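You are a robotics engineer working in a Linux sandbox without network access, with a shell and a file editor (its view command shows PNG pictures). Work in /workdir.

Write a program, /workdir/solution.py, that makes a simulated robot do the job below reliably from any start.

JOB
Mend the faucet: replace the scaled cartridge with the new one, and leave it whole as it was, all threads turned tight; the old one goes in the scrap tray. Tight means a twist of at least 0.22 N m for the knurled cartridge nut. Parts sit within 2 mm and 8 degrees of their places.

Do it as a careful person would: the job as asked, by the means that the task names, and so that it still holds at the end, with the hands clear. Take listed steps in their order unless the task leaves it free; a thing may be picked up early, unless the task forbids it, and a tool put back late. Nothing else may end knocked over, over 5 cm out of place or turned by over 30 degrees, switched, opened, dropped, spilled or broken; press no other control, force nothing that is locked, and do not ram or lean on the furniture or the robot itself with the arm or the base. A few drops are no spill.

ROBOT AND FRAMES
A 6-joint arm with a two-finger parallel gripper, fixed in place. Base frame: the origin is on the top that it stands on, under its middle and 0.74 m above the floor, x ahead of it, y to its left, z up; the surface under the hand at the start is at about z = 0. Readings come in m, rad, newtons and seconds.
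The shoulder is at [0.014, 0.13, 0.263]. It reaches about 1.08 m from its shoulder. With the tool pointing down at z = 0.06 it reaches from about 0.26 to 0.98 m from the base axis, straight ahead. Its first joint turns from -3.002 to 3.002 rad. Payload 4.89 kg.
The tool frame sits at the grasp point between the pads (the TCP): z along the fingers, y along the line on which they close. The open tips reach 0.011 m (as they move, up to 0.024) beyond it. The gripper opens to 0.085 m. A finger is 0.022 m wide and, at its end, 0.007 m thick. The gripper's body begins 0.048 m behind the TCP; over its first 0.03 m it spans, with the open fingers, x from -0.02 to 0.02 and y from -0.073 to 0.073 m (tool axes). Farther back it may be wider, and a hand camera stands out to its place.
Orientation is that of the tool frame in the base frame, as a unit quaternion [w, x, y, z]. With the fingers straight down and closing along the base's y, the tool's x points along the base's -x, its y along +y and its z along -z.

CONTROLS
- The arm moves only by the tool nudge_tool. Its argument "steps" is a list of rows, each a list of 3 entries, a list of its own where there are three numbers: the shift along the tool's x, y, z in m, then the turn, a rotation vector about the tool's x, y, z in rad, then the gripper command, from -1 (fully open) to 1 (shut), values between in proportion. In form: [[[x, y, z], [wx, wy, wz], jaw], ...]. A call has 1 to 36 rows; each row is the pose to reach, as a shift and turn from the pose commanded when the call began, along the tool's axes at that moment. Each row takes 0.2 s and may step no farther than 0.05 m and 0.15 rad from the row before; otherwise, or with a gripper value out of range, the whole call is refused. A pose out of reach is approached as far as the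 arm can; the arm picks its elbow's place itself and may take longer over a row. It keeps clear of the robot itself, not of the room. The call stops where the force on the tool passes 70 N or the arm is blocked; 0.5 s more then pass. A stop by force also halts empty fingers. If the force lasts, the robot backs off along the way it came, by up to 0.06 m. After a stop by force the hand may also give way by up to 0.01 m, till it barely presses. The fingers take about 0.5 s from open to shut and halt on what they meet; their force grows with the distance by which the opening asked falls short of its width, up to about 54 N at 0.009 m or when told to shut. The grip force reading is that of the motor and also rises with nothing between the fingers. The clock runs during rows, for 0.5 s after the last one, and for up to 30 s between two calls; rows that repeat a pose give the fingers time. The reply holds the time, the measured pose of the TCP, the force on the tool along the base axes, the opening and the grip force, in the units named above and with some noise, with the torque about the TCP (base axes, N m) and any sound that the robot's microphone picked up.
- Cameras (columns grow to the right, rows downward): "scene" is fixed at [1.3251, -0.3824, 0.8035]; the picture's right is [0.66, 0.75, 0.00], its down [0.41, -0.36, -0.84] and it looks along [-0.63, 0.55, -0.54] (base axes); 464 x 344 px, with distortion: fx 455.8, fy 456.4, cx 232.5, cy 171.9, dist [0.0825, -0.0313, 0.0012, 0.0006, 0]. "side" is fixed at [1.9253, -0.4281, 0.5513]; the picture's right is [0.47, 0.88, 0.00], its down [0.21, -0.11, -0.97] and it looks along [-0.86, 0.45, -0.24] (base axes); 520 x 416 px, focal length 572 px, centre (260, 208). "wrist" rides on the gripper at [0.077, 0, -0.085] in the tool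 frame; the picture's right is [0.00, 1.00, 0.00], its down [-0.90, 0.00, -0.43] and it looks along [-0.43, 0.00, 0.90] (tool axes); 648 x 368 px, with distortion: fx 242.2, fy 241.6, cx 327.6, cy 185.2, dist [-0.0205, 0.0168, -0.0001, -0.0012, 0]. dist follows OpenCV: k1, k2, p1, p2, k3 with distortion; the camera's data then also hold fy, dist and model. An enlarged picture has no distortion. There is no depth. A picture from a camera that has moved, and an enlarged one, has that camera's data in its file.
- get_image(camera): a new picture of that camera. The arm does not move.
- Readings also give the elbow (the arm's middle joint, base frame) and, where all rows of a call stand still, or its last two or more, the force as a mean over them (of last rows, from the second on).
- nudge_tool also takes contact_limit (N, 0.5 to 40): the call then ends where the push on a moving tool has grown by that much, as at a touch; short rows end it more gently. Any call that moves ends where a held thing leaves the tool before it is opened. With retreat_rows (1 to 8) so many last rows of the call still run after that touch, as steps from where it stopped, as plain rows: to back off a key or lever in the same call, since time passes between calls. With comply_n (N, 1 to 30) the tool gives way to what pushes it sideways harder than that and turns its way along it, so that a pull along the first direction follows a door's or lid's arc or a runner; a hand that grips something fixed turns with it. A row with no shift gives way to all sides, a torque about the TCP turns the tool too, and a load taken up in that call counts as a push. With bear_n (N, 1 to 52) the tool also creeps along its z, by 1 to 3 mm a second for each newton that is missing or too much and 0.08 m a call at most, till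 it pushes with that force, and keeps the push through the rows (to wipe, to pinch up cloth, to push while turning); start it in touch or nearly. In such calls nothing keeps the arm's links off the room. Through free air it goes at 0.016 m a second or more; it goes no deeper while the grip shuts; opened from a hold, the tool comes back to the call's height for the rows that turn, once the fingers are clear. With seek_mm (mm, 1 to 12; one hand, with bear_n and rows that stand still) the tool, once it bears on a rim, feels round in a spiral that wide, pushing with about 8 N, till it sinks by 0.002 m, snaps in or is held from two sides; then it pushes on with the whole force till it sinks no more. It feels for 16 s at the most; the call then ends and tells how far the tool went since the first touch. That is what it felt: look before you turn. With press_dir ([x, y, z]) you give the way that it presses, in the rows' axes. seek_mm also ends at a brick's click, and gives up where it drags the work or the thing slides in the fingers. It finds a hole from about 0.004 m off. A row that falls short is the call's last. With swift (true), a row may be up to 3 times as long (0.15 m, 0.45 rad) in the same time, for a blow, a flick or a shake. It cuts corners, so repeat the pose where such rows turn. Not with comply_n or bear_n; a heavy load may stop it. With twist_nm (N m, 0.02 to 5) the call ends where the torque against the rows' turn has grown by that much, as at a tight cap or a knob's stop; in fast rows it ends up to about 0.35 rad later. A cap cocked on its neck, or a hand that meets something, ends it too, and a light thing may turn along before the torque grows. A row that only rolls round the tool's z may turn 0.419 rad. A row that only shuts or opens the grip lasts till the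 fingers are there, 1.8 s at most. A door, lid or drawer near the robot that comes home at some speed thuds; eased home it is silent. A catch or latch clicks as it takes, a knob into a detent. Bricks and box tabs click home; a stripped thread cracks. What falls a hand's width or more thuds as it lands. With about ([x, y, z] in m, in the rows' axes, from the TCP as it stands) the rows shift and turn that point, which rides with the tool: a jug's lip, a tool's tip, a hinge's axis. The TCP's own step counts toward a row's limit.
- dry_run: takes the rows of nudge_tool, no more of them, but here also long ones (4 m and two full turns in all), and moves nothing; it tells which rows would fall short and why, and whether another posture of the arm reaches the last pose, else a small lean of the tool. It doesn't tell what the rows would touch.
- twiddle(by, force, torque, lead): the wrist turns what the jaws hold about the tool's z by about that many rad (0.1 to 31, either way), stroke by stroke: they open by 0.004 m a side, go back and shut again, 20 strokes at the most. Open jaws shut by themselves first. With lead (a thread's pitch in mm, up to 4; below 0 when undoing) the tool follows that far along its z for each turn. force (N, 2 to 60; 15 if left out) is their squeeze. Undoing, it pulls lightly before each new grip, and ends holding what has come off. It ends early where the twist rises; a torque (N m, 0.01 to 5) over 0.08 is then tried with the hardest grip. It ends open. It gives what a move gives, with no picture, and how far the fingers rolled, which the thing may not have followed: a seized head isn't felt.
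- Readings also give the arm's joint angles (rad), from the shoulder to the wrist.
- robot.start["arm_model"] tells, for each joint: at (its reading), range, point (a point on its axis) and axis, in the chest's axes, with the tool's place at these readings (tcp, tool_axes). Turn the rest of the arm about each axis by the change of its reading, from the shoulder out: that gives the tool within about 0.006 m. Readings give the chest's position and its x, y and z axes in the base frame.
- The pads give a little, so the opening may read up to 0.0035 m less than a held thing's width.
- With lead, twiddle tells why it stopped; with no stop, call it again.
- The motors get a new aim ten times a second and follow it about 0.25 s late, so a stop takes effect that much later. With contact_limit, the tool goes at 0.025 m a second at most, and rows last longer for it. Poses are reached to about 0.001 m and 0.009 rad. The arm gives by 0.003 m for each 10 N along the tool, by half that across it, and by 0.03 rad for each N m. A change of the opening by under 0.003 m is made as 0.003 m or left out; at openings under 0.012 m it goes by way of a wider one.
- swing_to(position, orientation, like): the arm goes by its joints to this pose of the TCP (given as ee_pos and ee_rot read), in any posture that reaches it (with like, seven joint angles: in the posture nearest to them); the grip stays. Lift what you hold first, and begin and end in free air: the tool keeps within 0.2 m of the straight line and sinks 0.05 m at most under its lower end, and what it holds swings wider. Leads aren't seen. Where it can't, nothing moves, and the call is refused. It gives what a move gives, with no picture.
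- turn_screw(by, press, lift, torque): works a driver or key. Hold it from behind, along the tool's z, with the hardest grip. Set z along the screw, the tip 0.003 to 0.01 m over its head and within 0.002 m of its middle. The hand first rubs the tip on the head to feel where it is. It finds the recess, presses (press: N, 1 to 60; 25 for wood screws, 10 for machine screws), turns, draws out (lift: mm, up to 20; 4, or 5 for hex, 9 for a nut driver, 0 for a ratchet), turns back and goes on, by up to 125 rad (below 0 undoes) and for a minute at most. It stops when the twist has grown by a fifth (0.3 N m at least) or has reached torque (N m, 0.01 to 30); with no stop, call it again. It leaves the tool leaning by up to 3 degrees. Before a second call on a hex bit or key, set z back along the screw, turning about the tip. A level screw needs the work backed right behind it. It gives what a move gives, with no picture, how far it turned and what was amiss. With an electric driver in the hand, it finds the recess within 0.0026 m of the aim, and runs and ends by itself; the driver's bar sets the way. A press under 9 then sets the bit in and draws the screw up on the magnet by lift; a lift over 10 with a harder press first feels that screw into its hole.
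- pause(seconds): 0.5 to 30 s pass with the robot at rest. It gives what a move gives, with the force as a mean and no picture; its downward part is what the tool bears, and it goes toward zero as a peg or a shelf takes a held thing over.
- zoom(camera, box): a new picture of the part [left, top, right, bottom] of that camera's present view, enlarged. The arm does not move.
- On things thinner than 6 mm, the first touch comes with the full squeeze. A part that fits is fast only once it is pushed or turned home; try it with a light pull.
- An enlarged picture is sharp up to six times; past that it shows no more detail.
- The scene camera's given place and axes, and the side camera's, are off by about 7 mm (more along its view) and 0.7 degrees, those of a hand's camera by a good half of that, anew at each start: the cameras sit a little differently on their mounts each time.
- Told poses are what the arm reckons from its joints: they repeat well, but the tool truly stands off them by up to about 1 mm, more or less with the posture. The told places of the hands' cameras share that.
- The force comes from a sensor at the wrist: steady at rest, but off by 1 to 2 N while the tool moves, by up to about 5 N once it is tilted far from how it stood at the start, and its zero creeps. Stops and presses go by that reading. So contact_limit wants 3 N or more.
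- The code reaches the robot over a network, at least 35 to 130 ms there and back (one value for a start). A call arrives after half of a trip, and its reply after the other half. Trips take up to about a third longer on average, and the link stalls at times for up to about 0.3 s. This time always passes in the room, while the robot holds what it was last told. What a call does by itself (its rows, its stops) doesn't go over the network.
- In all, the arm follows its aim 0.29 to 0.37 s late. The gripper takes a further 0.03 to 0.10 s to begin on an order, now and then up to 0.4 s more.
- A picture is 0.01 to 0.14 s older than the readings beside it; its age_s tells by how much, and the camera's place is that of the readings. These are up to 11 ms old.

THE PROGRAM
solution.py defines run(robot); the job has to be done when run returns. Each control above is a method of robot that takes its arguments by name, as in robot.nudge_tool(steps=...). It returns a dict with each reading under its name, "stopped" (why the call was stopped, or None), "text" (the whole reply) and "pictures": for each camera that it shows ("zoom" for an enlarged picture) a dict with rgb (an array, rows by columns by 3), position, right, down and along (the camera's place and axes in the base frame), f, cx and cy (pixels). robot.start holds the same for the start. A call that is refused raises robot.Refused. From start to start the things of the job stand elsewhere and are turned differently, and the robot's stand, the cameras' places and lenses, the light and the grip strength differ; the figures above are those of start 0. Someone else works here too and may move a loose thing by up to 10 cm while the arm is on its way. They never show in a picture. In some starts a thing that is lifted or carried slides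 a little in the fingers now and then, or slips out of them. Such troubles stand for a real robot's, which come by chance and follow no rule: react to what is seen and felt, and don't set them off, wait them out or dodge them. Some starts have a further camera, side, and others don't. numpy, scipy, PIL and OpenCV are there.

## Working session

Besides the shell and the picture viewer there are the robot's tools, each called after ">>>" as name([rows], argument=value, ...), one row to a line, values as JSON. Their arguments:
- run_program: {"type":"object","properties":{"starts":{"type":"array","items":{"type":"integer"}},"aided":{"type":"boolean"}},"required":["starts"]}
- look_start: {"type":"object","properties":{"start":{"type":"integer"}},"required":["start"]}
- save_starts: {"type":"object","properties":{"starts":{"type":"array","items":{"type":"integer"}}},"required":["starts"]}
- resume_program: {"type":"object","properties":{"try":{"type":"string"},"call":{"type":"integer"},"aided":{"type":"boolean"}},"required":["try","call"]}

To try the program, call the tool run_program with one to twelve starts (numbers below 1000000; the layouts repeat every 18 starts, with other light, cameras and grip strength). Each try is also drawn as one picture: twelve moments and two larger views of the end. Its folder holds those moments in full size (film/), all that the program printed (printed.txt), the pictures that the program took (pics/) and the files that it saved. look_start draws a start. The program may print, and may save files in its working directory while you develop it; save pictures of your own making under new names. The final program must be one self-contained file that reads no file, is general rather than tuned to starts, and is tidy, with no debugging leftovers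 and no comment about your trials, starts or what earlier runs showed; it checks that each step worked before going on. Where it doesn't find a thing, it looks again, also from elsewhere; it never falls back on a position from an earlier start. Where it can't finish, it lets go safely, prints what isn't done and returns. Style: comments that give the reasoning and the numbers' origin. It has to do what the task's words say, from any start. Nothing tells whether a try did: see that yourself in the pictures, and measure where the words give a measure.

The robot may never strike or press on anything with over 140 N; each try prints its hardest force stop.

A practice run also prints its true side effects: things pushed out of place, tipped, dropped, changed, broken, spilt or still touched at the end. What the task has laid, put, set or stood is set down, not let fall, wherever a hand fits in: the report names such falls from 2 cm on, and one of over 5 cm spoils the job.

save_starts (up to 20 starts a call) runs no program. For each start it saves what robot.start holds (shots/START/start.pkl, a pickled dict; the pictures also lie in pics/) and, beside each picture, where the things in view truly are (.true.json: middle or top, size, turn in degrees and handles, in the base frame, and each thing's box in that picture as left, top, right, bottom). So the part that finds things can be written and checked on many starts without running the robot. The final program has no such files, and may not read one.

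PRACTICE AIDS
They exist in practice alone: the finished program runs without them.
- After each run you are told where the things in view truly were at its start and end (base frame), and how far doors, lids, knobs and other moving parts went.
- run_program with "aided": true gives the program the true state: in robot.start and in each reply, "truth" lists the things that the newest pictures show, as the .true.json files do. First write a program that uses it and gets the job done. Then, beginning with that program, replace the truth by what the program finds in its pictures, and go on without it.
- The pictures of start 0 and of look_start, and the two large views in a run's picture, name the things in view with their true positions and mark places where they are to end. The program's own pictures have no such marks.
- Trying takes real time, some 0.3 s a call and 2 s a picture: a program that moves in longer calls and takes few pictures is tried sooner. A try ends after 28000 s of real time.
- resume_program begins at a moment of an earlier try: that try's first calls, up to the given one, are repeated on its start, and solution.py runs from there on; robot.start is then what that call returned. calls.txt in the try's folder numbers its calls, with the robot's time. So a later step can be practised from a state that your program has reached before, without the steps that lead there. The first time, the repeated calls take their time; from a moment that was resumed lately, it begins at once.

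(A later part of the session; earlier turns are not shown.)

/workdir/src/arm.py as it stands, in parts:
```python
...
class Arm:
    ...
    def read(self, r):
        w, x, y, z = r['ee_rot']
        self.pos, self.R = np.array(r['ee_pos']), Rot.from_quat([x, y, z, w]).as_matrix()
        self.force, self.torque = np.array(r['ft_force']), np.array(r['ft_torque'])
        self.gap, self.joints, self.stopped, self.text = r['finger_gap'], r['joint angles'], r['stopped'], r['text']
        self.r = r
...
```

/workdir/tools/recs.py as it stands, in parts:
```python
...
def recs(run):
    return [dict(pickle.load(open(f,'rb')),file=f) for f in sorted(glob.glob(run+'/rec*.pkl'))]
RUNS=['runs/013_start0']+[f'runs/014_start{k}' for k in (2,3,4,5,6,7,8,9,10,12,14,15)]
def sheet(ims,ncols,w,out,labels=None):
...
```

View /workdir/view/a.png

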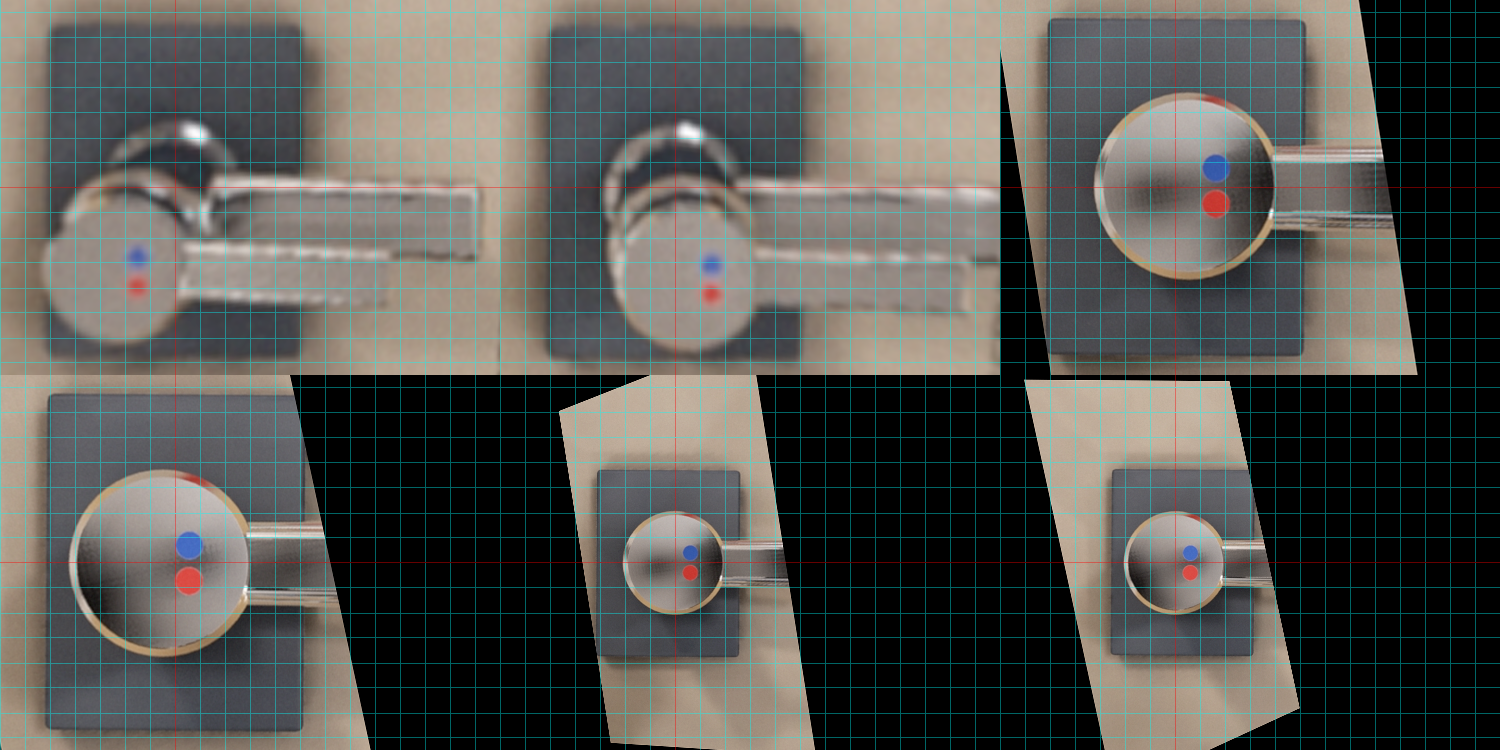

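```bash
cd /workdir; cat > src/a_geom.py <<'E'
import copy
import itertools

import cv2
import numpy as np
from scipy.optimize import least_squares
from scipy.spatial.transform import Rotation

MM = 0.001
DEG = np.pi / 180
UP = np.array([0.0, 0.0, 1.0])


# ---------------------------------------------------------------- geometry

def unit(azimuth):
    return np.array([np.cos(azimuth), np.sin(azimuth), 0.0])


def heading(vector):
    return np.arctan2(vector[1], vector[0])


def wrap(angle):
    return (angle + np.pi) % (2 * np.pi) - np.pi


def at(point, z):
    return np.array([point[0], point[1], z])


def apart(a, b):
    """Distance between two points as seen from above."""
    return np.hypot(a[0] - b[0], a[1] - b[1])


def turn(x=0.0, y=0.0, z=0.0):
    return Rotation.from_rotvec([x, y, z]).as_matrix()


def rotvec(R):
    return Rotation.from_matrix(R).as_rotvec()


def down(azimuth, lean=0.0):
    """Tool axes with the fingers down and the camera towards `azimuth`; a lean raises the camera's side."""
    return turn(z=azimuth) @ turn(x=np.pi) @ turn(y=lean)


def grid(step, *reach):
    """All offsets within +-reach along each of the axes."""
    ticks = [step * np.arange(-round(r / step), round(r / step) + 1) for r in reach]
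    return np.stack(np.meshgrid(*ticks, indexing="ij"), -1).reshape(-1, len(reach))


class Pose:
    """A position p and axes R (as columns). Calling it carries points out of its frame."""

    def __init__(self, p=(0, 0, 0), R=np.eye(3)):
        self.p, self.R = np.array(p, float), np.array(R, float)

    def __call__(self, points):
        return np.asarray(points, float) @ self.R.T + self.p

    def __mul__(self, other):
        return Pose(self(other.p), self.R @ other.R)

    def __add__(self, shift):
        return Pose(self.p + shift, self.R)

    def inverse(self):
        return Pose(-self.p @ self.R, self.R.T)

    def changed(self, change):
        """Shifted by change[:3] and turned about its own origin by change[3:], along the outer axes."""
        return Pose(self.p + change[:3], turn(*change[3:]) @ self.R)

    @property
    def azimuth(self):
        return heading(self.R[:, 0])

    @property
    def tilt(self):
        return np.arccos(np.clip(self.R[2, 2], -1, 1))


class Shape:
    """The edges of a rigid thing, given in mm in its own frame.

    tubes: (inner radius, outer radius, bottom, top) about z; they hide edges and have two side lines.
    boxes: (low corner, high corner); they hide edges.
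    rings: level circles (radius, z) or (radius, z, x, y).
    paths: chains of straight edges.
    """

    def __init__(self, tubes=(), boxes=(), rings=(), paths=(), spacing=2.5):
        self.tubes, self.boxes = np.reshape(tubes, (-1, 4)) * MM, np.reshape(boxes, (-1, 2, 3)) * MM
        self.spacing = spacing * MM
        pieces = [self.ring(*np.multiply(ring, MM)) for ring in rings]
        pieces += [self.line(a, b) for path in paths for a, b in itertools.pairwise(np.multiply(path, MM))]
        self.fixed = np.concatenate(pieces)

    def ring(self, radius, z, x=0.0, y=0.0):
        angle = np.linspace(0, 2 * np.pi, max(16, int(2 * np.pi * radius / self.spacing)), endpoint=False)
        c, s = np.cos(angle), np.sin(angle)
        return np.column_stack([x + radius * c, y + radius * s, z + 0 * c, -s, c, 0 * c])

    def line(self, a, b):
        length = np.linalg.norm(b - a)
        count = max(2, int(length / self.spacing + 0.6))
        points = a + np.outer((np.arange(count) + 0.5) / count, b - a)
        return np.hstack([points, np.tile((b - a) / length, (count, 1))])

    def edges(self, eye):
        """Rows of point and direction for every edge, with the tubes' side lines as seen from `eye`."""
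        pieces = [self.fixed]
        for _, radius, bottom, top in self.tubes:
            spread = np.arccos(min(1.0, radius / max(np.hypot(*eye[:2]), 1e-6)))
            for side in (-spread, spread):
                foot = radius * unit(heading(eye) + side)
                pieces.append(self.line(at(foot, bottom), at(foot, top)))
        return np.concatenate(pieces)

    def visible(self, edges, eye):
        """Walks from each edge point towards the eye and tells whether it stays out of the solids."""
        ray = eye - edges[:, :3]
        ray /= np.linalg.norm(ray, axis=1, keepdims=True)
        walk = edges[:, None, :3] + ray[:, None] * (0.5 * MM * 1.25 ** np.arange(26))[:, None]
        r, z, skin = np.hypot(walk[..., 0], walk[..., 1]), walk[..., 2], 0.15 * MM
        inside = np.zeros(r.shape, bool)
        for inner, outer, bottom, top in self.tubes:
            inside |= (r >= inner + skin * (inner > 0)) & (r < outer - skin) & (z > bottom + skin) & (z < top - skin)
        for low, high in self.boxes:
            inside |= ((walk > low + skin) & (walk < high - skin)).all(-1)
        # An edge that runs along the line of sight shows no direction.
        return ~inside.any(1) & (np.abs((ray * edges[:, 3:]).sum(1)) < 0.97)

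    def outline(self, eye):
        edges = self.edges(eye)
        return edges[self.visible(edges, eye)]

    def __add__(self, other):
        both = copy.copy(self)
        for name in ("tubes", "boxes", "fixed"):
            setattr(both, name, np.concatenate([getattr(self, name), getattr(other, name)]))
        return both

    def raised(self, z):
        moved = copy.copy(self)
        moved.tubes, moved.boxes = self.tubes + [0, 0, z, z], self.boxes + z * UP
        moved.fixed = self.fixed + [0, 0, z, 0, 0, 0]
        return moved


def rectangle(x0, x1, y0, y1, z):
    return [(x0, y0, z), (x1, y0, z), (x1, y1, z), (x0, y1, z), (x0, y0, z)]

E
cat > src/c_view.py <<'E'

# ---------------------------------------------------------------- pictures

def finger_reach(gap):
    """How far the tips stand beyond the TCP: they swing on an arc from 11 mm (open) to 24 mm (shut)."""
    return np.interp(gap, np.array([0, 25, 45, 60, 85]) * MM, np.array([24.5, 23.5, 21.5, 18.5, 11]) * MM)


class View:
    """An undistorted picture and its camera. With `tool` and `gap` given, the fingers are masked out."""

    def __init__(self, picture, tool=None, mount=Pose(), gap=None):
        u, _, vt = np.linalg.svd(np.column_stack([picture["right"], picture["down"], picture["along"]]))
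        self.told = self.camera = Pose(picture["position"], u @ vt)
        self.tool = tool
        self.K = np.array([[picture["f"], 0, picture["cx"]], [0, picture.get("fy", picture["f"]), picture["cy"]],
                           [0, 0, 1]], float)
        self.rgb = np.asarray(picture["rgb"], np.float32)
        height, width = self.rgb.shape[:2]
        valid = np.ones((height, width), np.float32)
        if picture.get("dist") is not None:
            self.rgb, valid = (cv2.undistort(a, self.K, np.array(picture["dist"], float)) for a in (self.rgb, valid))
        valid = (valid > 0.99).astype(np.uint8)
        if tool is not None:
            self.camera = self.mounted(mount)
        if gap is not None:
            self.mask_hand(valid, gap)
        self.valid = cv2.erode(valid, np.ones((5, 5)), borderValue=0) > 0
        # An edge counts as half present at a slope of 3 % of the usual brightness per pixel.
        self.faint = 0.03 * max(40.0, float(np.median(self.rgb[self.valid])))
        self.smooth = cv2.GaussianBlur(self.rgb, (0, 0), 0.7)
        self.fields = {}

    def mounted(self, mount):
        """The camera's pose if its seat on the hand is off by `mount` (a pose in the tool frame)."""
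        return self.tool * mount * self.tool.inverse() * self.told

    def mask_hand(self, valid, gap):
        tip, inner = finger_reach(gap) / MM, gap / 2 / MM
        blocks = [((-11.5, 11.5), (inner, inner + 8), (tip - 22, tip + 0.5)),
                  ((-11.5, 11.5), (inner, inner + 15), (tip - 45, tip - 20)),
                  ((-20, 20), (inner + 5, inner + 34), (tip - 70, tip - 40)),
                  ((-20, 20), (0, 73), (-75, -48))]
        for block, side in itertools.product(blocks, (1, -1)):
            corners = self.tool(np.array(list(itertools.product(*block))) * [MM, side * MM, MM])
            cv2.fillConvexPoly(valid, cv2.convexHull(np.round(self.project(corners)).astype(np.int32)), 0)

    def rays(self, points):
        return (np.asarray(points, float) - self.camera.p) @ self.camera.R @ self.K.T

    def project(self, points):
        rays = self.rays(points)
        return rays[..., :2] / np.maximum(rays[..., 2:], 0.01)

    def pixel_size(self, point):
        return np.linalg.norm(point - self.camera.p) / self.K[0, 0]

    def sample(self, image, uv):
        uv = np.asarray(uv, np.float32)
        flat = uv.reshape(-1, uv.shape[-2], 2)
        values = cv2.remap(image, flat[..., 0], flat[..., 1], cv2.INTER_LINEAR)
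        return values.reshape(uv.shape[:-1] + image.shape[2:])

    def sees(self, points):
        return self.sample(self.valid.astype(np.float32), self.project(points)) > 0.99

    def trace(self, shape, pose):
        """The shape's visible edge points in its own frame, their pixels and the edges' normals there."""
        edges = shape.outline(pose.inverse()(self.camera.p))
        uv = self.project(pose(edges[:, :3]))
        along = self.project(pose(edges[:, :3] + 0.1 * MM * edges[:, 3:])) - uv
        return edges[:, :3], uv, along[:, ::-1] * [1, -1] / (np.linalg.norm(along, axis=1, keepdims=True) + 1e-9)

    def field(self, blur):
        """Per pixel a complex number: its size (0 to 1) is the edge's presence, its angle twice the normal's.

        Doubling the angle drops the sign of the contrast, which on chrome depends on what is mirrored.
        """
        blur = round(max(1.0, blur) * 2) / 2
        if blur not in self.fields:
            dy, dx = np.gradient(cv2.GaussianBlur(self.rgb, (0, 0), 1.0), axis=(0, 1))
            edge = ((dx + 1j * dy) ** 2).sum(2) / ((dx * dx + dy * dy).sum(2) + self.faint ** 2) * self.valid
            if blur > 1:
                edge = cv2.GaussianBlur(edge.real, (0, 0), blur - 0.5) + 1j * cv2.GaussianBlur(edge.imag, (0, 0), blur - 0.5)
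            self.fields[blur] = edge.astype(np.complex64)
        return self.fields[blur]

    def scores(self, shape, pose, shifts=np.zeros((1, 3)), slack=0.0):
        """How well (up to 1) the picture's edges follow the shape at `pose`, for each shift of it."""
        points, _, normal = self.trace(shape, pose)
        field = self.field(slack / self.pixel_size(pose.p))
        start = self.rays(pose(points)).astype(np.float32)
        moved = (shifts @ self.camera.R @ self.K.T).astype(np.float32)
        depth = np.maximum(start[:, 2] + moved[:, 2:], 0.01)
        u, v = (np.clip((start[:, k] + moved[:, k:k + 1]) / depth + 0.5, 0, field.shape[1 - k] - 1).astype(np.int32)
                for k in (0, 1))
        agreement = field[v, u] @ ((normal[:, 0] - 1j * normal[:, 1]) ** 2).astype(np.complex64)
        # Masked points don't count against a pose until more than a third of the outline is masked.
        return agreement.real / np.maximum(self.valid[v, u].sum(1), 0.67 * len(points) + 1)

    def snap(self, uv, normal, reach):
        """The best edge within `reach` pixels across each point: its offset and a weight from 0 to 1."""
        steps = 0.5 * np.arange(-np.ceil(2 * reach) - 3, np.ceil(2 * reach) + 4)
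        across = uv[:, None] + steps[:, None] * normal[:, None]
        along = (normal[:, ::-1] * [1, -1])[:, None]
        profile = np.mean([self.sample(self.smooth, across + k * along) for k in (-1.5, 0, 1.5)], 0)
        slope = np.linalg.norm(profile[:, 2:] - profile[:, :-2], axis=2)
        left, middle, right = slope[:, :-2], slope[:, 1:-1], slope[:, 2:]
        clear = self.sample(self.valid.astype(np.float32), across[:, 2:-2]) > 0.99
        worth = middle ** 2 / (middle ** 2 + (2 * self.faint) ** 2) * ((middle > left) & (middle >= right) & clear)
        worth *= np.exp(-(steps[2:-2] / reach) ** 2)
        best = np.arange(len(uv)), worth.argmax(1)
        between = 0.25 * (right - left)[best] / np.maximum((2 * middle - left - right)[best], 1e-6)
        return steps[2:-2][best[1]] + np.clip(between, -0.25, 0.25), worth[best]


def fit(arrange, doubt, reaches=(1.5 * MM, 0.8 * MM, 0.5 * MM, 0.4 * MM)):
    """The parameters x for which the (view, shape, pose) triples of arrange(x) lie on the pictures' edges.

    `doubt` is how far from zero each parameter may plausibly be.
    """
    doubt = np.asarray(doubt, float)
    x = np.zeros(len(doubt))
    for reach in reaches:
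        marks = []
        for view, shape, pose in arrange(x * doubt):
            points, uv, normal = view.trace(shape, pose)
            offset, weight = view.snap(uv, normal, max(1.5, reach / view.pixel_size(pose.p)))
            marks.append((points, uv + offset[:, None] * normal, normal, np.sqrt(weight)))

        def misfit(x):
            rows = [weight * np.arctan(((view.project(pose(points)) - goal) * normal).sum(1) / spread) * spread
                    for (view, _, pose), (points, goal, normal, weight) in zip(arrange(x * doubt), marks)]
            return np.concatenate(rows + [x])

        # The arctangent keeps a wrong edge from pulling harder than one a pixel or two off.
        spread = max(0.7, 1000 * reach)
        x = least_squares(misfit, x, max_nfev=12).x
    return x * doubt

E
cat > tools/dims.py <<'E'
import sys; sys.path.insert(0,'tools')
from recs import *
exec(open('src/a_geom.py').read()); exec(open('src/c_view.py').read())
np.set_printoptions(precision=2,suppress=True,linewidth=200)
D0=dict(pz=20,pr=50,pw=65,hr=19.5,hz=26,hcz=24.5,hR=21,dr=3,dx=6,dy=4,aw=6,az0=21,az1=22,sr=20.5,sz=33,sR=23,sh=9.5,nr=18.7,nR=19.3,nz=23,nh=8.9,nb=19.2,
  cR=12.5,cz=34,cr=8.2,ccz=41,cs=4,ct=3.4,cw=9,kw=2.5,kz=27,ky=15.5,er=16,ei=13.3,ez=90,br=24,bz=76)
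def shapes(d):
    g=type('g',(),d)
    S={}
    S['plate']=Shape(tubes=[],boxes=[((-50,-65,0),(50,65,g.pz)),((0,-12,45),(115,12,62))],paths=[rectangle(-g.pr,g.pr,-g.pw,g.pw,g.pz)],spacing=5)+Shape(tubes=[(0,g.br,20,76)],rings=[(g.br,g.bz)],spacing=5)
    S['neck']=Shape(tubes=[(13,16,76,90)],rings=[(g.er,g.ez),(g.ei,g.ez)])
    S['lever']=Shape(tubes=[(0,g.hR,0,26)],boxes=[((15,-8,15),(78,8,21))],rings=[(g.hr,g.hz),(g.dr,g.hz,g.dx,g.dy),(g.dr,g.hz,g.dx,-g.dy),(g.hR,0)],paths=[[(24,s*g.aw,g.az0),(74,s*g.aw,g.az1)] for s in(-1,1)])
    S['sleeve']=Shape(tubes=[(9.5,g.sR,0,33)],rings=[(g.sr,g.sz),(g.sh,g.sz),(g.sR,0)])
    S['nut']=Shape(tubes=[(8.9,g.nR,0,23)],rings=[(g.nr,g.nz),(g.nh,g.nz),(g.nb,0)])
    S['cart']=Shape(tubes=[(0,g.cR,0,34),(0,g.cr,34,41)],boxes=[((-4,-4,41),(4,4,58)),((-2.5,12,12),(2.5,15.5,26))],rings=[(g.cR,0),(g.cR,g.cw),(g.cR,g.cz),(g.cr,g.ccz),(g.cr,g.cz)],
       paths=[rectangle(-g.ct,g.ct,-g.ct,g.ct,58),[(-g.kw,12.5,g.kz),(-g.kw,g.ky,g.kz),(g.kw,g.ky,g.kz),(g.kw,12.5,g.kz)]]+[[(a*g.cs,b*g.cs,42),(a*g.cs,b*g.cs,57)] for a in(-1,1) for b in(-1,1)],spacing=1.5)
    return S
X0=pickle.load(open('tools/cal0.pkl','rb'))
CAM=np.array([.077,0,-.085])
def mount(x): R=turn(*x[3:6]); return Pose(CAM+x[:3]-R@CAM,R)
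def truepose(t):
    n=t['name']; a=np.radians(t['yaw']-90); c=np.array(t['centre'])
    if 'body' in n: return Pose(at(c-.0325*unit(a),.012),turn(z=a))
    off={'mixer faucet lever':.0285*unit(a)}.get(n,.0015*unit(a+np.pi/2) if n.endswith('cartridge') else 0*c)
    return Pose(c-off-UP*t['size'][2]/2,turn(z=a))
NAMES={'mixer faucet lever':'lever','faucet sleeve':'sleeve','knurled cartridge nut':'nut','scaled cartridge':'cart','new cartridge':'cart'}
def draw(v,items,k=1):
    im=cv2.resize(v.rgb*(.55+.45*v.valid[...,None]),None,fx=k,fy=k,interpolation=cv2.INTER_CUBIC).clip(0,255).astype(np.uint8)
    for s,p in items:
        for u in v.trace(s,p)[1]:
            if np.abs(u).max()<3000: cv2.circle(im,tuple(np.round(((u+.5)*k-.5)*8).astype(int)),8,(0,255,0),-1,cv2.LINE_AA,3)
    return im
def crop(im,v,p,size,k=1):
    u=v.project(p)*k; h=int(size/v.pixel_size(p)/2*k); return cv2.getRectSubPix(im,(2*h,2*h),tuple(map(float,u)))
if __name__=='__main__':
    S=shapes(D0); run=RUNS[5]; R=recs(run); ims=[]
    for i in (3,11,15,19,26,25,30,35,28,33,38,41):
        r=R[i]; v=View(r['pic'],Pose(r['pos'],r['R']),mount(X0[run]),r['gap'])
        items=[(S[NAMES[n]],truepose(t)) for n,t in r['truth'].items() if n in NAMES and apart(t['centre'],r['pos'])<.1]
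        if 'mixer faucet body' in r['truth']: items.append((S['plate'],truepose(r['truth']['mixer faucet body'])))
        ims.append(draw(v,items))
    sheet(ims,3,540,'view/a.png')
E
python3 -V; python3 tools/dims.py
```

```text
Python 3.13.15
```

View /workdir/view/a.png

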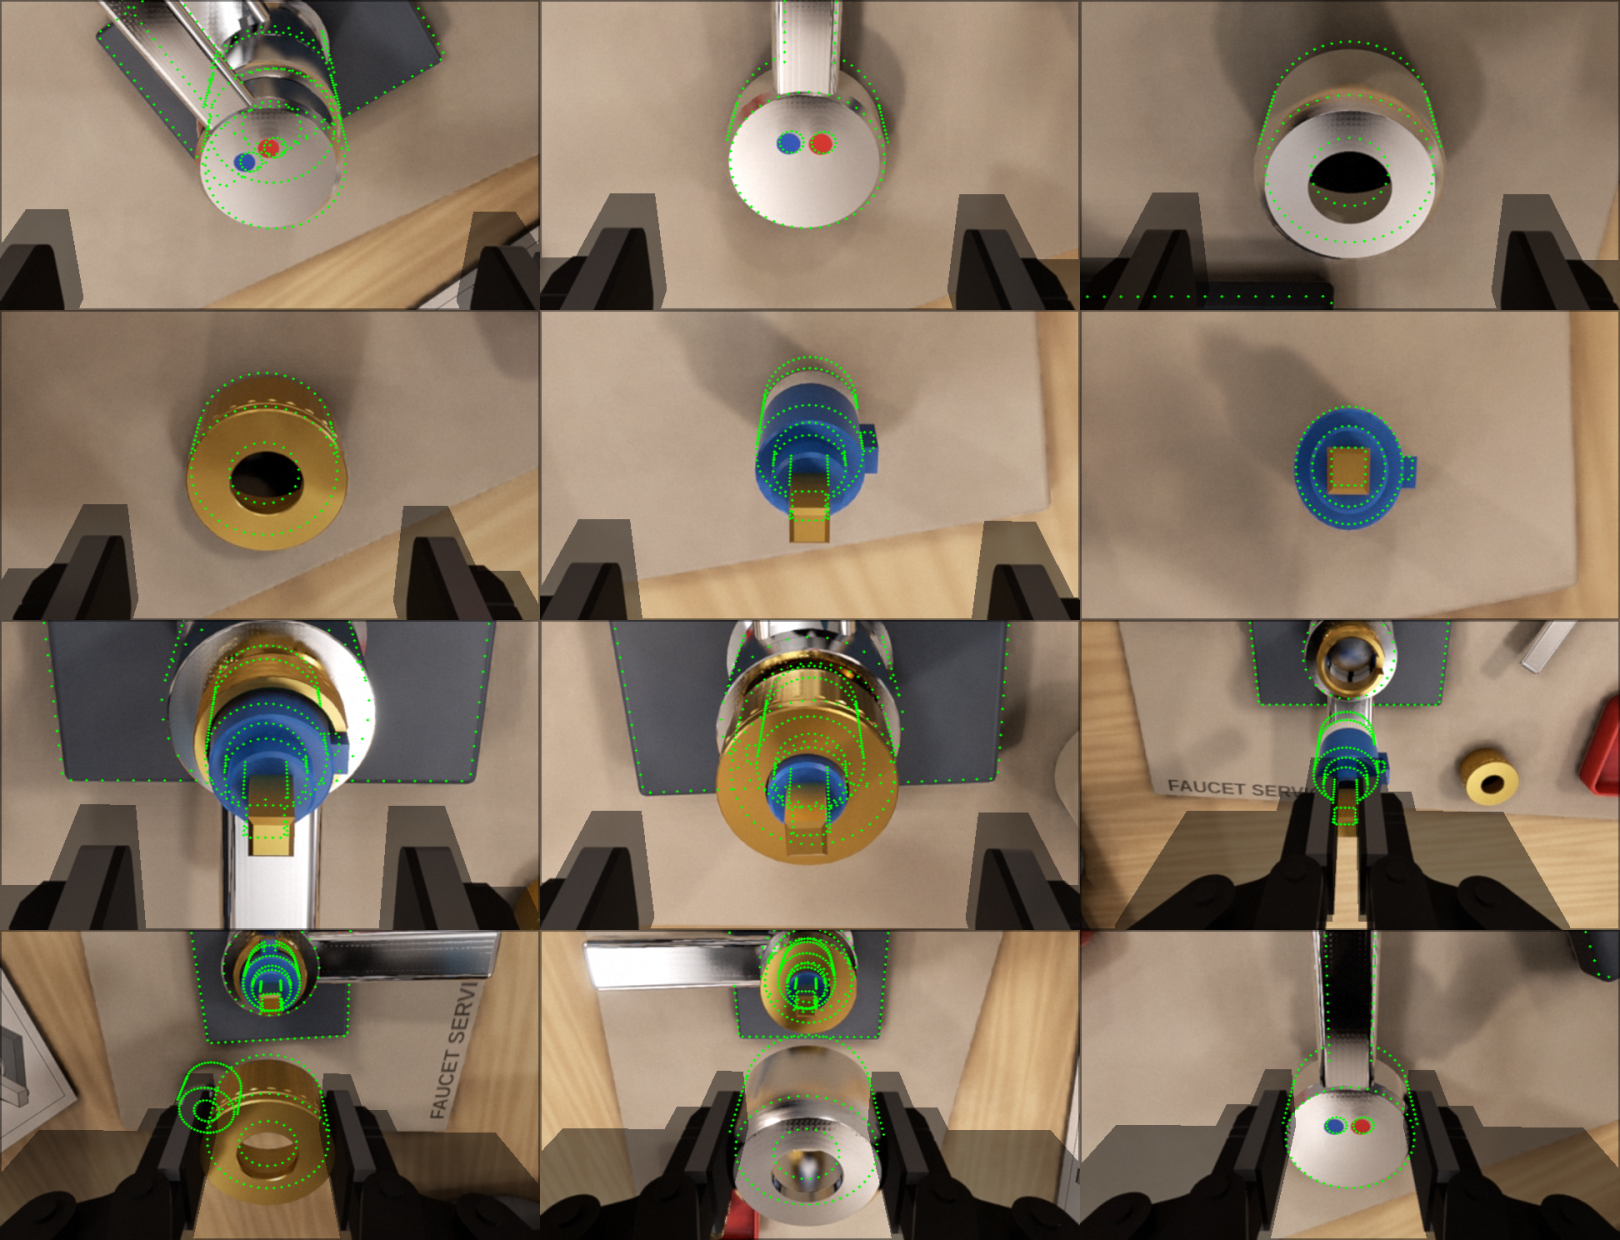

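```bash
cd /workdir; sed -i 's/,\.15\]/,.145]/g' tools/cal0.py; python3 tools/cal0.py | cut -c1-70 | head -3; cat > tools/dimfit.py <<'E'
from dims import *
import dims
D=dict(D0,pz=15,hz=21,hcz=19.5,az0=17,az1=24,aw=6.5)
# observations: (run, view, shapename, truth pose, group key)
OBS=[];X=pickle.load(open('tools/cal0.pkl','rb'))
RR=[r for r in RUNS if r[-2:] not in('t2','15')]
for run in RR:
    for r in recs(run):
        tag=r['tag']; T=r['truth']; w=tag.split(' ',1)
        it=[]
        if tag=='cal': it=[('plate','mixer faucet body','f'),('lever','mixer faucet lever','f')]
        elif w[0] in('parked','fetch','top') or tag=='on new cartridge':
            if w[1]!='scaled cartridge': it=[(NAMES[w[1]],w[1],r['file'])]
        elif tag in('on faucet sleeve','on knurled cartridge nut','seated faucet sleeve','seated knurled cartridge nut'): it=[(NAMES[w[1]],w[1],r['file']),('plate','mixer faucet body',r['file'])]
        elif tag=='seated new cartridge': it=[('neck','mixer faucet body',r['file']),('plate','mixer faucet body',r['file'])]
        it=[i for i in it if i[1] in T and T[i[1]]['tilt']==0]
        if not it: continue
        v=View(r['pic'],Pose(r['pos'],r['R']),mount(X[run]),r['gap']); v.rgb=None
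        P0=truepose(T[it[0][1]])
        for s,n,g in it:
            P=truepose(T[n]); P=Pose(at(P0.p,P.p[2]),P0.R if s!='plate' else P.R)
            P.p[2]={'lever':.124,'sleeve':.088,'nut':.093}[s] if P.p[2]>.05 else .012
            OBS.append((run,v,s,P,(run,g),tag))
G=sorted({o[4] for o in OBS}); keys=list(D); nd=len(keys)
n=nd+6*len(RR)+3*len(G); x=np.zeros(n); x0=np.array([D[k] for k in keys],float)
doubt=np.r_[np.full(nd,3.),np.tile([.006]*3+[.01]*3,len(RR)),np.tile([.0006,.0006,.01],len(G))]
for k in('sz','nz','pr','pw','ez'): doubt[keys.index(k)]=.001
for k in('hz','pz','az0','az1'): doubt[keys.index(k)]=10
for it,reach in enumerate((2,2,1.5,1.2,1,.8,.6,.5,.4,.4,.4)):
    d=x0+x[:nd]; S=shapes(dict(zip(keys,d))); Se=[shapes(dict(zip(keys,d+1e-6*np.eye(nd)[k]))) for k in range(nd)]
    H=np.diag(1/doubt**2); b=-x/doubt**2; st={}
    for run,v,s,P,g,tag in OBS:
        i=nd+6*RR.index(run); j=nd+6*len(RR)+3*G.index(g); idx=np.r_[np.arange(nd),i+np.arange(6),j+np.arange(3)]
        def proj(y,pts):
            v.camera=v.mounted(mount(X[run][:6]+y[:6])); return v.project(P.changed(np.r_[y[6:8],0,0,0,y[8]])(pts))
        y=x[idx[nd:]]; proj(y,np.zeros((1,3))); pose=P.changed(np.r_[y[6:8],0,0,0,y[8]]); eye=pose.inverse()(v.camera.p)
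        E=S[s].edges(eye); vis=S[s].visible(E,eye)
        if s=='plate' and tag=='cal' or s=='plate' and 'sleeve' in tag: vis&=E[:,2]<.019
        if s=='plate': vis&=S['lever'].visible(E-[0,0,.112,0,0,0],eye-[0,0,.112]) if tag=='cal' else True
        pts=E[vis,:3]; uv=proj(y,pts); al=proj(y,pts+1e-4*E[vis,3:])-uv; nr=al[:,::-1]*[1,-1]/np.linalg.norm(al,axis=1,keepdims=True)
        off,w=v.snap(uv,nr,max(1.5,reach*MM/v.pixel_size(pose.p))); w=w/(1+(off/(1.5*reach+.3))**2)/4
        J=np.zeros((len(pts),nd+9))
        for k in range(nd):
            Ek=Se[k][s].edges(eye)
            if Ek.shape==E.shape and (Ek!=E).any(): J[:,k]=((proj(y,Ek[vis,:3])-uv)*nr).sum(1)/1e-6
        for k in range(9): J[:,nd+k]=((proj(y+1e-6*np.eye(9)[k],pts)-uv)*nr).sum(1)/1e-6
        H[np.ix_(idx,idx)]+=J.T@(w[:,None]*J); b[idx]+=J.T@(w*off); st.setdefault(s,[]).append(w.mean()*4)
    x+=np.linalg.solve(H,b)
    print(it,{k:round(float(np.mean(v)),2) for k,v in st.items()})
D={k:round(float(v),2) for k,v in zip(keys,x0+x[:nd])}; print(D)
for i,run in enumerate(RR): X[run][:6]+=x[nd+6*i:nd+6*i+6]; print(run,X[run][:3]*1e3,X[run][3:6]/DEG)
print('pose resid',x[nd+6*len(RR):].reshape(-1,3).std(0)*1e3)
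pickle.dump((D,X),open('tools/dimfit.pkl','wb'))
S=shapes(D); ims=[]
for run in (RR[4],RR[8]):
  seen=set()
  for rn,v,s,P,g,tag in OBS:
    if rn==run and s!='plate' and tag not in seen and tag.split()[0]!='fetch' and tag!='seated faucet sleeve' and tag!='seated knurled cartridge nut':
        seen.add(tag); j=nd+6*len(RR)+3*G.index(g); pose=P.changed(np.r_[x[j:j+2],0,0,0,x[j+2]]); v.camera=v.mounted(mount(X[run])); v.rgb=v.smooth
        ims.append(crop(draw(v,[(S[s],pose)],2),v,pose.p+UP*{'cart':.03,'neck':.09}.get(s,.018),.07,2))
sheet(ims[:15],5,320,'view/a.png')
E
time python3 tools/dimfit.py
```

```text
013_start0 [ 4.15 -2.98 -9.85] [-0.15 -0.08  0.29] [ 5.68 -3.64] [5.74
014_start2 [-1.08  0.64 -1.56] [ 0.13  0.09 -0.1 ] [ 6.7  -3.46] [6.71
014_start3 [-1.77  2.92  8.08] [-0.15  0.19  0.43] [ 6.92 -3.96] [6.95
0 {'plate': 0.37, 'lever': 0.4, 'sleeve': 0.53, 'nut': 0.44, 'cart': 0.53, 'neck': 0.51}
1 {'plate': 0.44, 'lever': 0.48, 'sleeve': 0.64, 'nut': 0.59, 'cart': 0.66, 'neck': 0.55}
2 {'plate': 0.46, 'lever': 0.49, 'sleeve': 0.72, 'nut': 0.7, 'cart': 0.68, 'neck': 0.53}
3 {'plate': 0.46, 'lever': 0.49, 'sleeve': 0.8, 'nut': 0.72, 'cart': 0.74, 'neck': 0.52}
4 {'plate': 0.46, 'lever': 0.48, 'sleeve': 0.83, 'nut': 0.71, 'cart': 0.79, 'neck': 0.52}
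5 {'plate': 0.44, 'lever': 0.45, 'sleeve': 0.82, 'nut': 0.69, 'cart': 0.78, 'neck': 0.51}
6 {'plate': 0.42, 'lever': 0.42, 'sleeve': 0.79, 'nut': 0.67, 'cart': 0.76, 'neck': 0.48}
7 {'plate': 0.41, 'lever': 0.39, 'sleeve': 0.77, 'nut': 0.66, 'cart': 0.75, 'neck': 0.46}
8 {'plate': 0.4, 'lever': 0.36, 'sleeve': 0.75, 'nut': 0.64, 'cart': 0.73, 'neck': 0.43}
9 {'plate': 0.4, 'lever': 0.36, 'sleeve': 0.75, 'nut': 0.64, 'cart': 0.73, 'neck': 0.43}
10 {'plate': 0.4, 'lever': 0.36, 'sleeve': 0.75, 'nut': 0.64, 'cart': 0.73, 'neck': 0.43}
{'pz': 15.19, 'pr': 50.0, 'pw': 65.0, 'hr': 19.5, 'hz': 21.0, 'hcz': 19.5, 'hR': 20.97, 'dr': 3.0, 'dx': 6.0, 'dy': 4.0, 'aw': 6.64, 'az0': 16.28, 'az1': 23.43, 'sr': 20.05, 'sz': 33.0, 'sR': 23.56, 'sh': 9.94, 'nr': 19.75, 'nR': 19.68, 'nz': 23.0, 'nh': 9.24, 'nb': 20.17, 'cR': 12.4, 'cz': 34.49, 'cr': 8.47, 'ccz': 42.27, 'cs': 4.02, 'ct': 4.02, 'cw': 11.33, 'kw': 3.39, 'kz': 29.11, 'ky': 15.73, 'er': 16.13, 'ei': 13.83, 'ez': 90.0, 'br': 23.53, 'bz': 75.47}
runs/013_start0 [ 4.83 -3.38 -8.35] [-0.28 -0.2   0.26]
runs/014_start3 [-1.21  3.07  9.19] [-0.07  0.11  0.32]
runs/014_start4 [-0.06  2.71 -8.31] [-0.25  0.01 -0.86]
runs/014_start5 [-9.73 -1.06 11.42] [-0.18  0.01 -0.54]
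runs/014_start6 [0.27 0.86 4.53] [ 0.18  0.05 -0.17]
runs/014_start7 [-3.4   1.77  2.05] [-0.11 -0.09  0.18]
runs/014_start8 [-3.69 -3.25 -4.68] [-0.26 -0.09 -0.16]
runs/014_start9 [ 1.54 -4.36 -4.33] [ 0.18 -0.32 -0.27]
runs/014_start10 [-0.97 -4.43 -1.09] [-0.01 -0.44 -0.18]
runs/014_start12 [-4.93 -0.94  2.16] [-0.01  0.36 -0.11]
runs/014_start14 [ 2.38 -5.22 -5.85] [-0.22 -0.14 -0.04]
pose resid [0.56 0.52 2.57]
real	0m17.631s
user	0m17.024s
sys	0m0.860s
```

View /workdir/view/a.png

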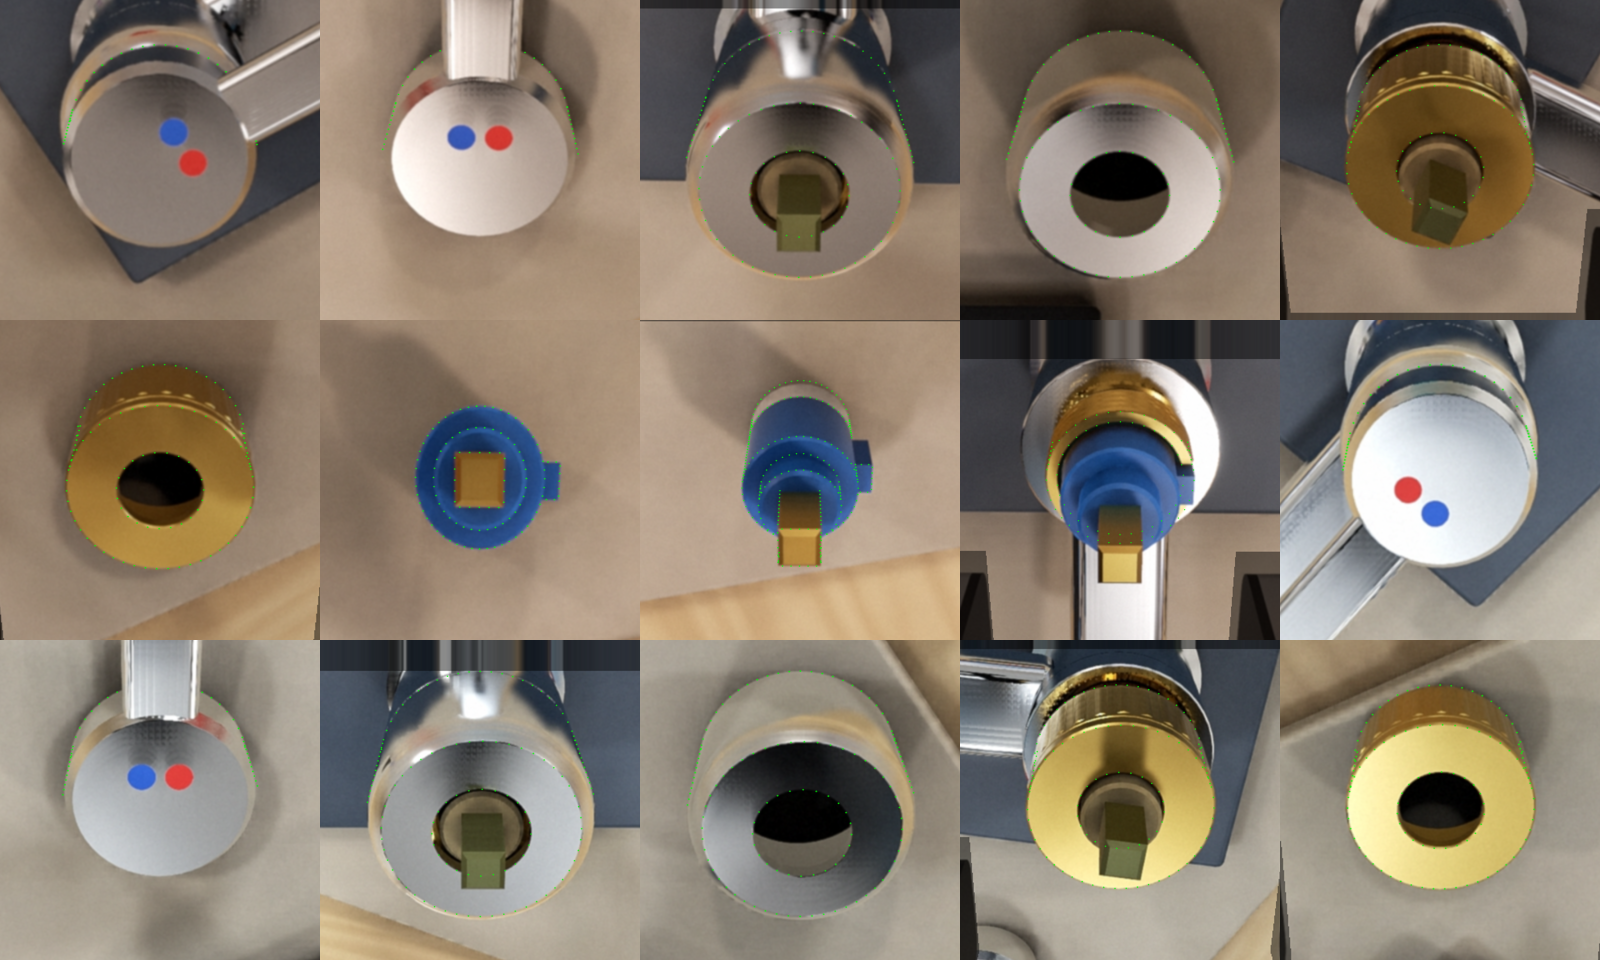

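```bash
cd /workdir; python3 - <<'E'
import re
s=open('tools/dims.py').read()
s=s.replace("tubes=[(0,g.hR,0,26)],boxes=[((15,-8,15),(78,8,21))]","tubes=[(0,g.hR,0,g.hz-1.5)],boxes=[((15,-7,12),(78,7,17))]").replace("(g.hR,0)],paths=[[(24","(g.hR,g.hb)],paths=[[(24").replace("hcz=24.5","hb=0")
s=s.replace("(0,g.cR,0,34),(0,g.cr,34,41)","(0,g.cR,0,g.cz),(0,g.cr,g.cz,g.ccz)").replace("(g.cR,0),(g.cR,g.cw)","(g.cR,g.cb),(g.cR,g.cw)").replace("cw=9","cw=11,cb=0").replace("rectangle(-g.ct,g.ct,-g.ct,g.ct,58)","rectangle(-g.ct,g.ct,-g.ct,g.ct,g.ctz)").replace("ct=3.4","ct=4,ctz=57").replace("(4,4,58))","(4,4,56.5))")
s=s.replace("(9.5,g.sR,0,33)","(10,g.sR,0,30)").replace("(8.9,g.nR,0,23)","(9.2,g.nR,0,22)").replace("(g.sR,0)]","(g.sR,g.sb)]").replace("sz=33","sz=33,sb=0").replace("(g.nr,g.nz),(g.nh","(g.nr,g.nrz),(g.nh").replace("nz=23","nz=23,nrz=22.5").replace("(g.nb,0)","(g.nR,g.nb)").replace("nb=19.2","nb=0")
open('tools/dims.py','w').write(s)
s=open('tools/dimfit.py').read()
s=s.replace("hcz=19.5,az0=17,az1=24,aw=6.5","az0=20,az1=26,aw=6.5,sr=20,sR=23.5,sh=10,nr=19.5,nR=19.6,nh=9.2,cz=34.5,ccz=42,cr=8.4,kz=29,kw=3.3").replace("'pw','ez')","'pw')")
open('tools/dimfit.py','w').write(s)
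E
python3 tools/dimfit.py | tail -14; python3 - <<'E'
import sys; sys.path.insert(0,'/workdir/tools')
from dims import *
D,X=pickle.load(open('tools/dimfit.pkl','rb')); S=shapes(D); ims=[]
run=RUNS[6]; R=recs(run)
for i in (2,3,4,5,10,11,9,20,21,24,42,25):
    r=R[i]; v=View(r['pic'],Pose(r['pos'],r['R']),mount(X[run]),r['gap'])
    items=[(S[NAMES[n]],truepose(t)) for n,t in r['truth'].items() if n in NAMES and apart(t['centre'],r['pos'])<.1 and ('lever' in n or i>19)]
    ims.append(draw(v,items))
sheet(ims,3,540,'view/a.png')
E
```

```text
10 {'plate': 0.38, 'lever': 0.59, 'sleeve': 0.75, 'nut': 0.65, 'cart': 0.75, 'neck': 0.42}
{'pz': 15.05, 'pr': 50.0, 'pw': 65.0, 'hr': 18.98, 'hz': 19.37, 'hb': 1.22, 'hR': 20.99, 'dr': 2.96, 'dx': 5.95, 'dy': 3.99, 'aw': 6.47, 'az0': 19.84, 'az1': 24.38, 'sr': 20.02, 'sz': 33.0, 'sb': 0.1, 'sR': 23.54, 'sh': 9.93, 'nr': 20.1, 'nR': 20.2, 'nz': 23.0, 'nrz': 22.33, 'nh': 9.23, 'nb': 0.2, 'cR': 12.41, 'cz': 34.25, 'cr': 8.47, 'ccz': 42.06, 'cs': 4.02, 'ct': 4.02, 'ctz': 57.74, 'cw': 11.07, 'cb': 2.13, 'kw': 3.3, 'kz': 28.89, 'ky': 15.74, 'er': 16.12, 'ei': 13.75, 'ez': 89.54, 'br': 23.52, 'bz': 75.43}
runs/013_start0 [ 4.34 -3.29 -8.3 ] [-0.25 -0.12  0.28]
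runs/014_start3 [-1.55  3.13  9.33] [-0.06  0.15  0.33]
runs/014_start4 [-0.44  2.68 -8.29] [-0.25  0.07 -0.88]
runs/014_start5 [-9.75 -1.09 11.62] [-0.19 -0.04 -0.42]
runs/014_start6 [-0.15  0.92  4.6 ] [ 0.18  0.11 -0.16]
runs/014_start7 [-3.67  1.71  2.14] [-0.12 -0.05  0.17]
runs/014_start8 [-4.08 -3.21 -4.56] [-0.27 -0.04 -0.09]
runs/014_start9 [ 1.46 -4.5  -4.23] [ 0.17 -0.31 -0.31]
runs/014_start10 [-1.55 -4.34 -0.97] [ 0.01 -0.33 -0.14]
runs/014_start12 [-5.2  -0.92  2.3 ] [-0.01  0.39 -0.13]
runs/014_start14 [ 2.32 -5.18 -5.72] [-0.21 -0.13 -0.06]
pose resid [0.6  0.55 3.34]
```

View /workdir/view/a.png

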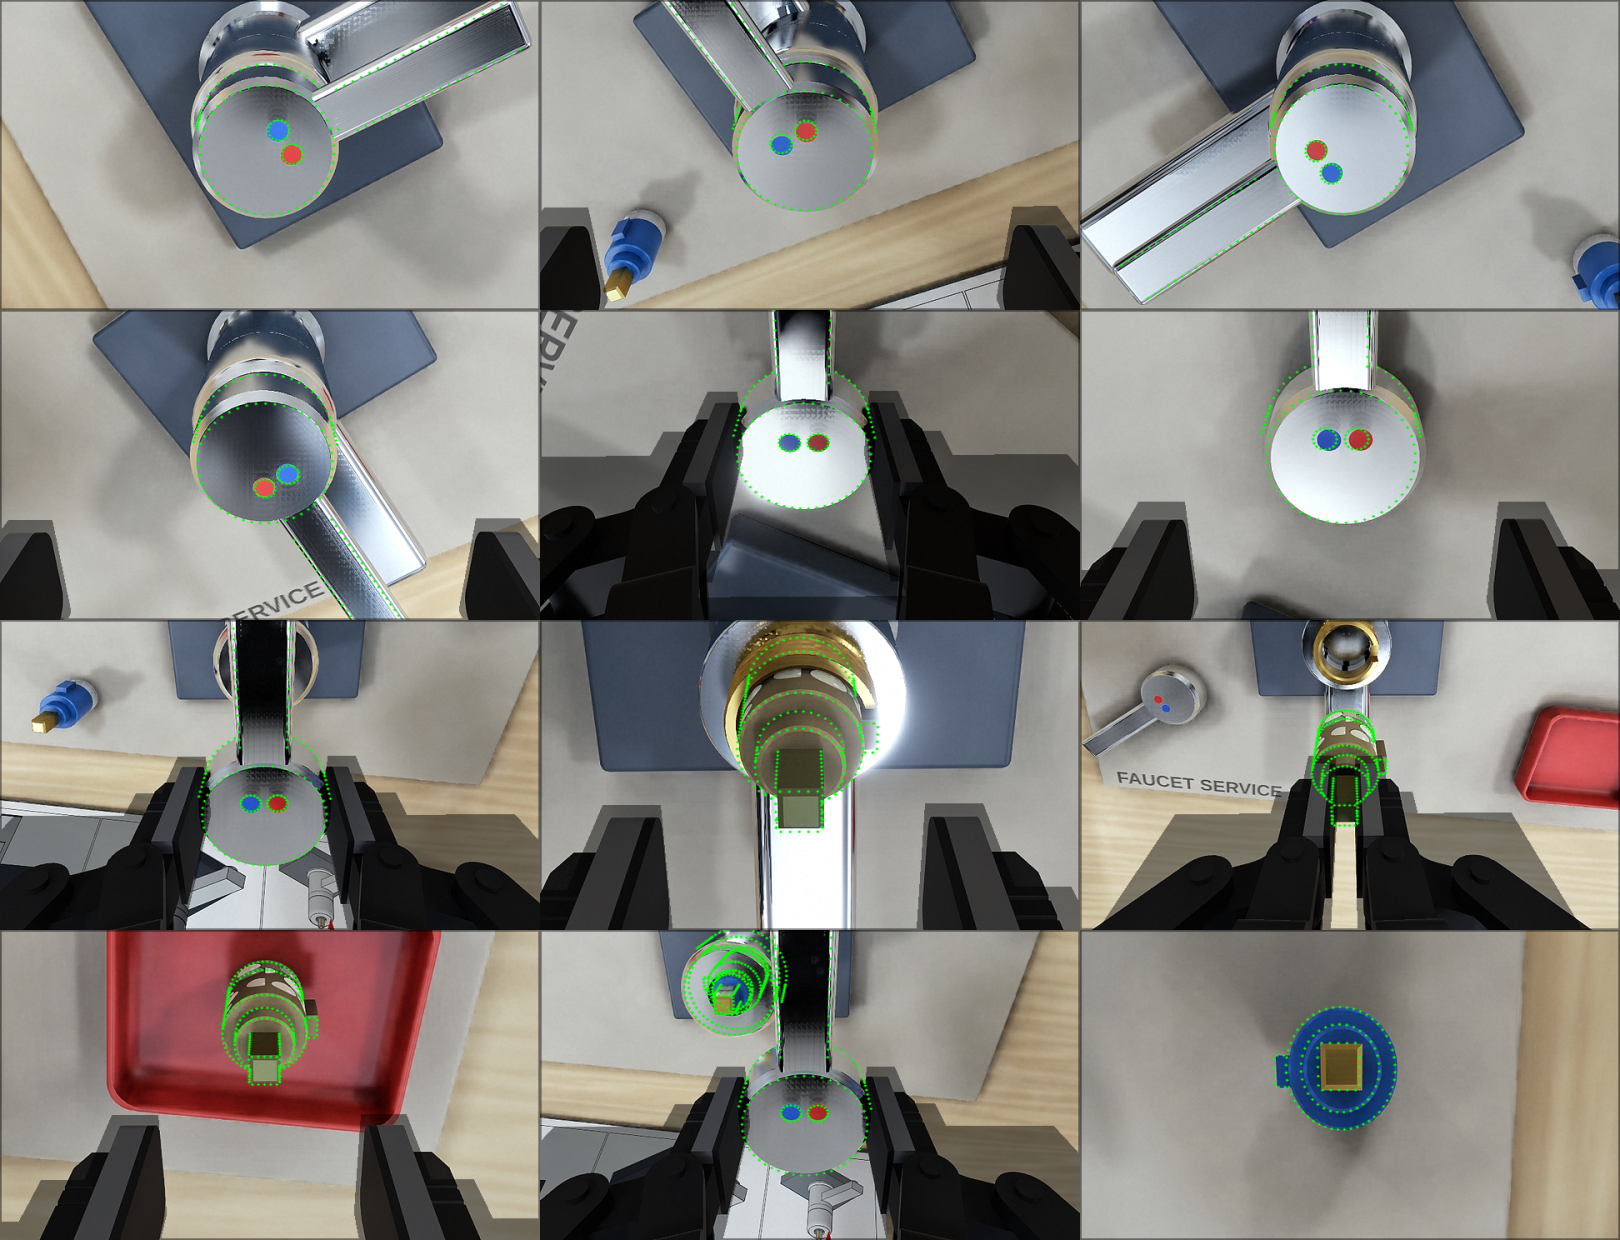

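```bash
cd /workdir; python3 - <<'E'
import sys; sys.path.insert(0,'/workdir/tools')
from dims import *
D,X=pickle.load(open('tools/dimfit.pkl','rb')); ims=[]
def side(v,P,y,xr,zr,res):
    a,b=np.meshgrid(np.arange(*xr,res),np.arange(zr[1],zr[0],-res)); uv=v.project(P(np.stack([a,y+0*a,b],-1)))
    im=v.sample(v.rgb,uv).clip(0,255); o=im.copy()
    for x in np.arange(np.ceil(xr[0]/.01)*.01,xr[1],.01): o[:,int(round((x-xr[0])/res))%o.shape[1]]=(255,0,0) if abs(x)<1e-6 else (0,255,255)
    for z in np.arange(np.ceil(zr[0]/.01)*.01,zr[1],.01): o[int(round((zr[1]-z)/res))%o.shape[0]]=(255,0,0) if abs(z)<1e-6 else (0,255,255)
    return .7*im+.3*o
best=[]
for run in X:
  if run[-2:] in('t2','15'): continue
  for r in recs(run):
    for n,lim in(('mixer faucet lever',.05),('mixer faucet body',1)):
      t=r['truth'].get(n)
      if t and t['centre'][2]<lim:
        P=truepose(t); e=P.inverse()(r['pic']['position']); v=View(r['pic'],Pose(r['pos'],r['R']),mount(X[run]),r['gap'])
        pts=P(np.array([[-.02,0,0],[.08,0,.02]]) if 'lever' in n else np.array([[0,0,.07],[.115,0,.05]]))
        if v.sees(pts).all(): best.append((n,abs(e[1])/np.linalg.norm(e)/v.pixel_size(P.p)**.4,v,P,e))
for n in('mixer faucet lever','mixer faucet body'):
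    L=sorted([b for b in best if b[0]==n],key=lambda b:-b[1])[:3]
    for _,s,v,P,e in L:
        print(n,e); ims.append(side(v,P,np.sign(e[1])*(.008 if 'lever' in n else .012),(-.03,.13),(-.02,.06) if 'lever' in n else (.02,.10),.0003))
sheet(ims,3,533,'view/a.png')
E
```

```text
mixer faucet lever [0.06 0.2  0.25]
mixer faucet lever [0.06 0.2  0.25]
mixer faucet lever [-0.08  0.3   0.27]
mixer faucet body [-0.07  0.24  0.27]
mixer faucet body [0.08 0.16 0.27]
mixer faucet body [-0.04  0.06  0.24]
```

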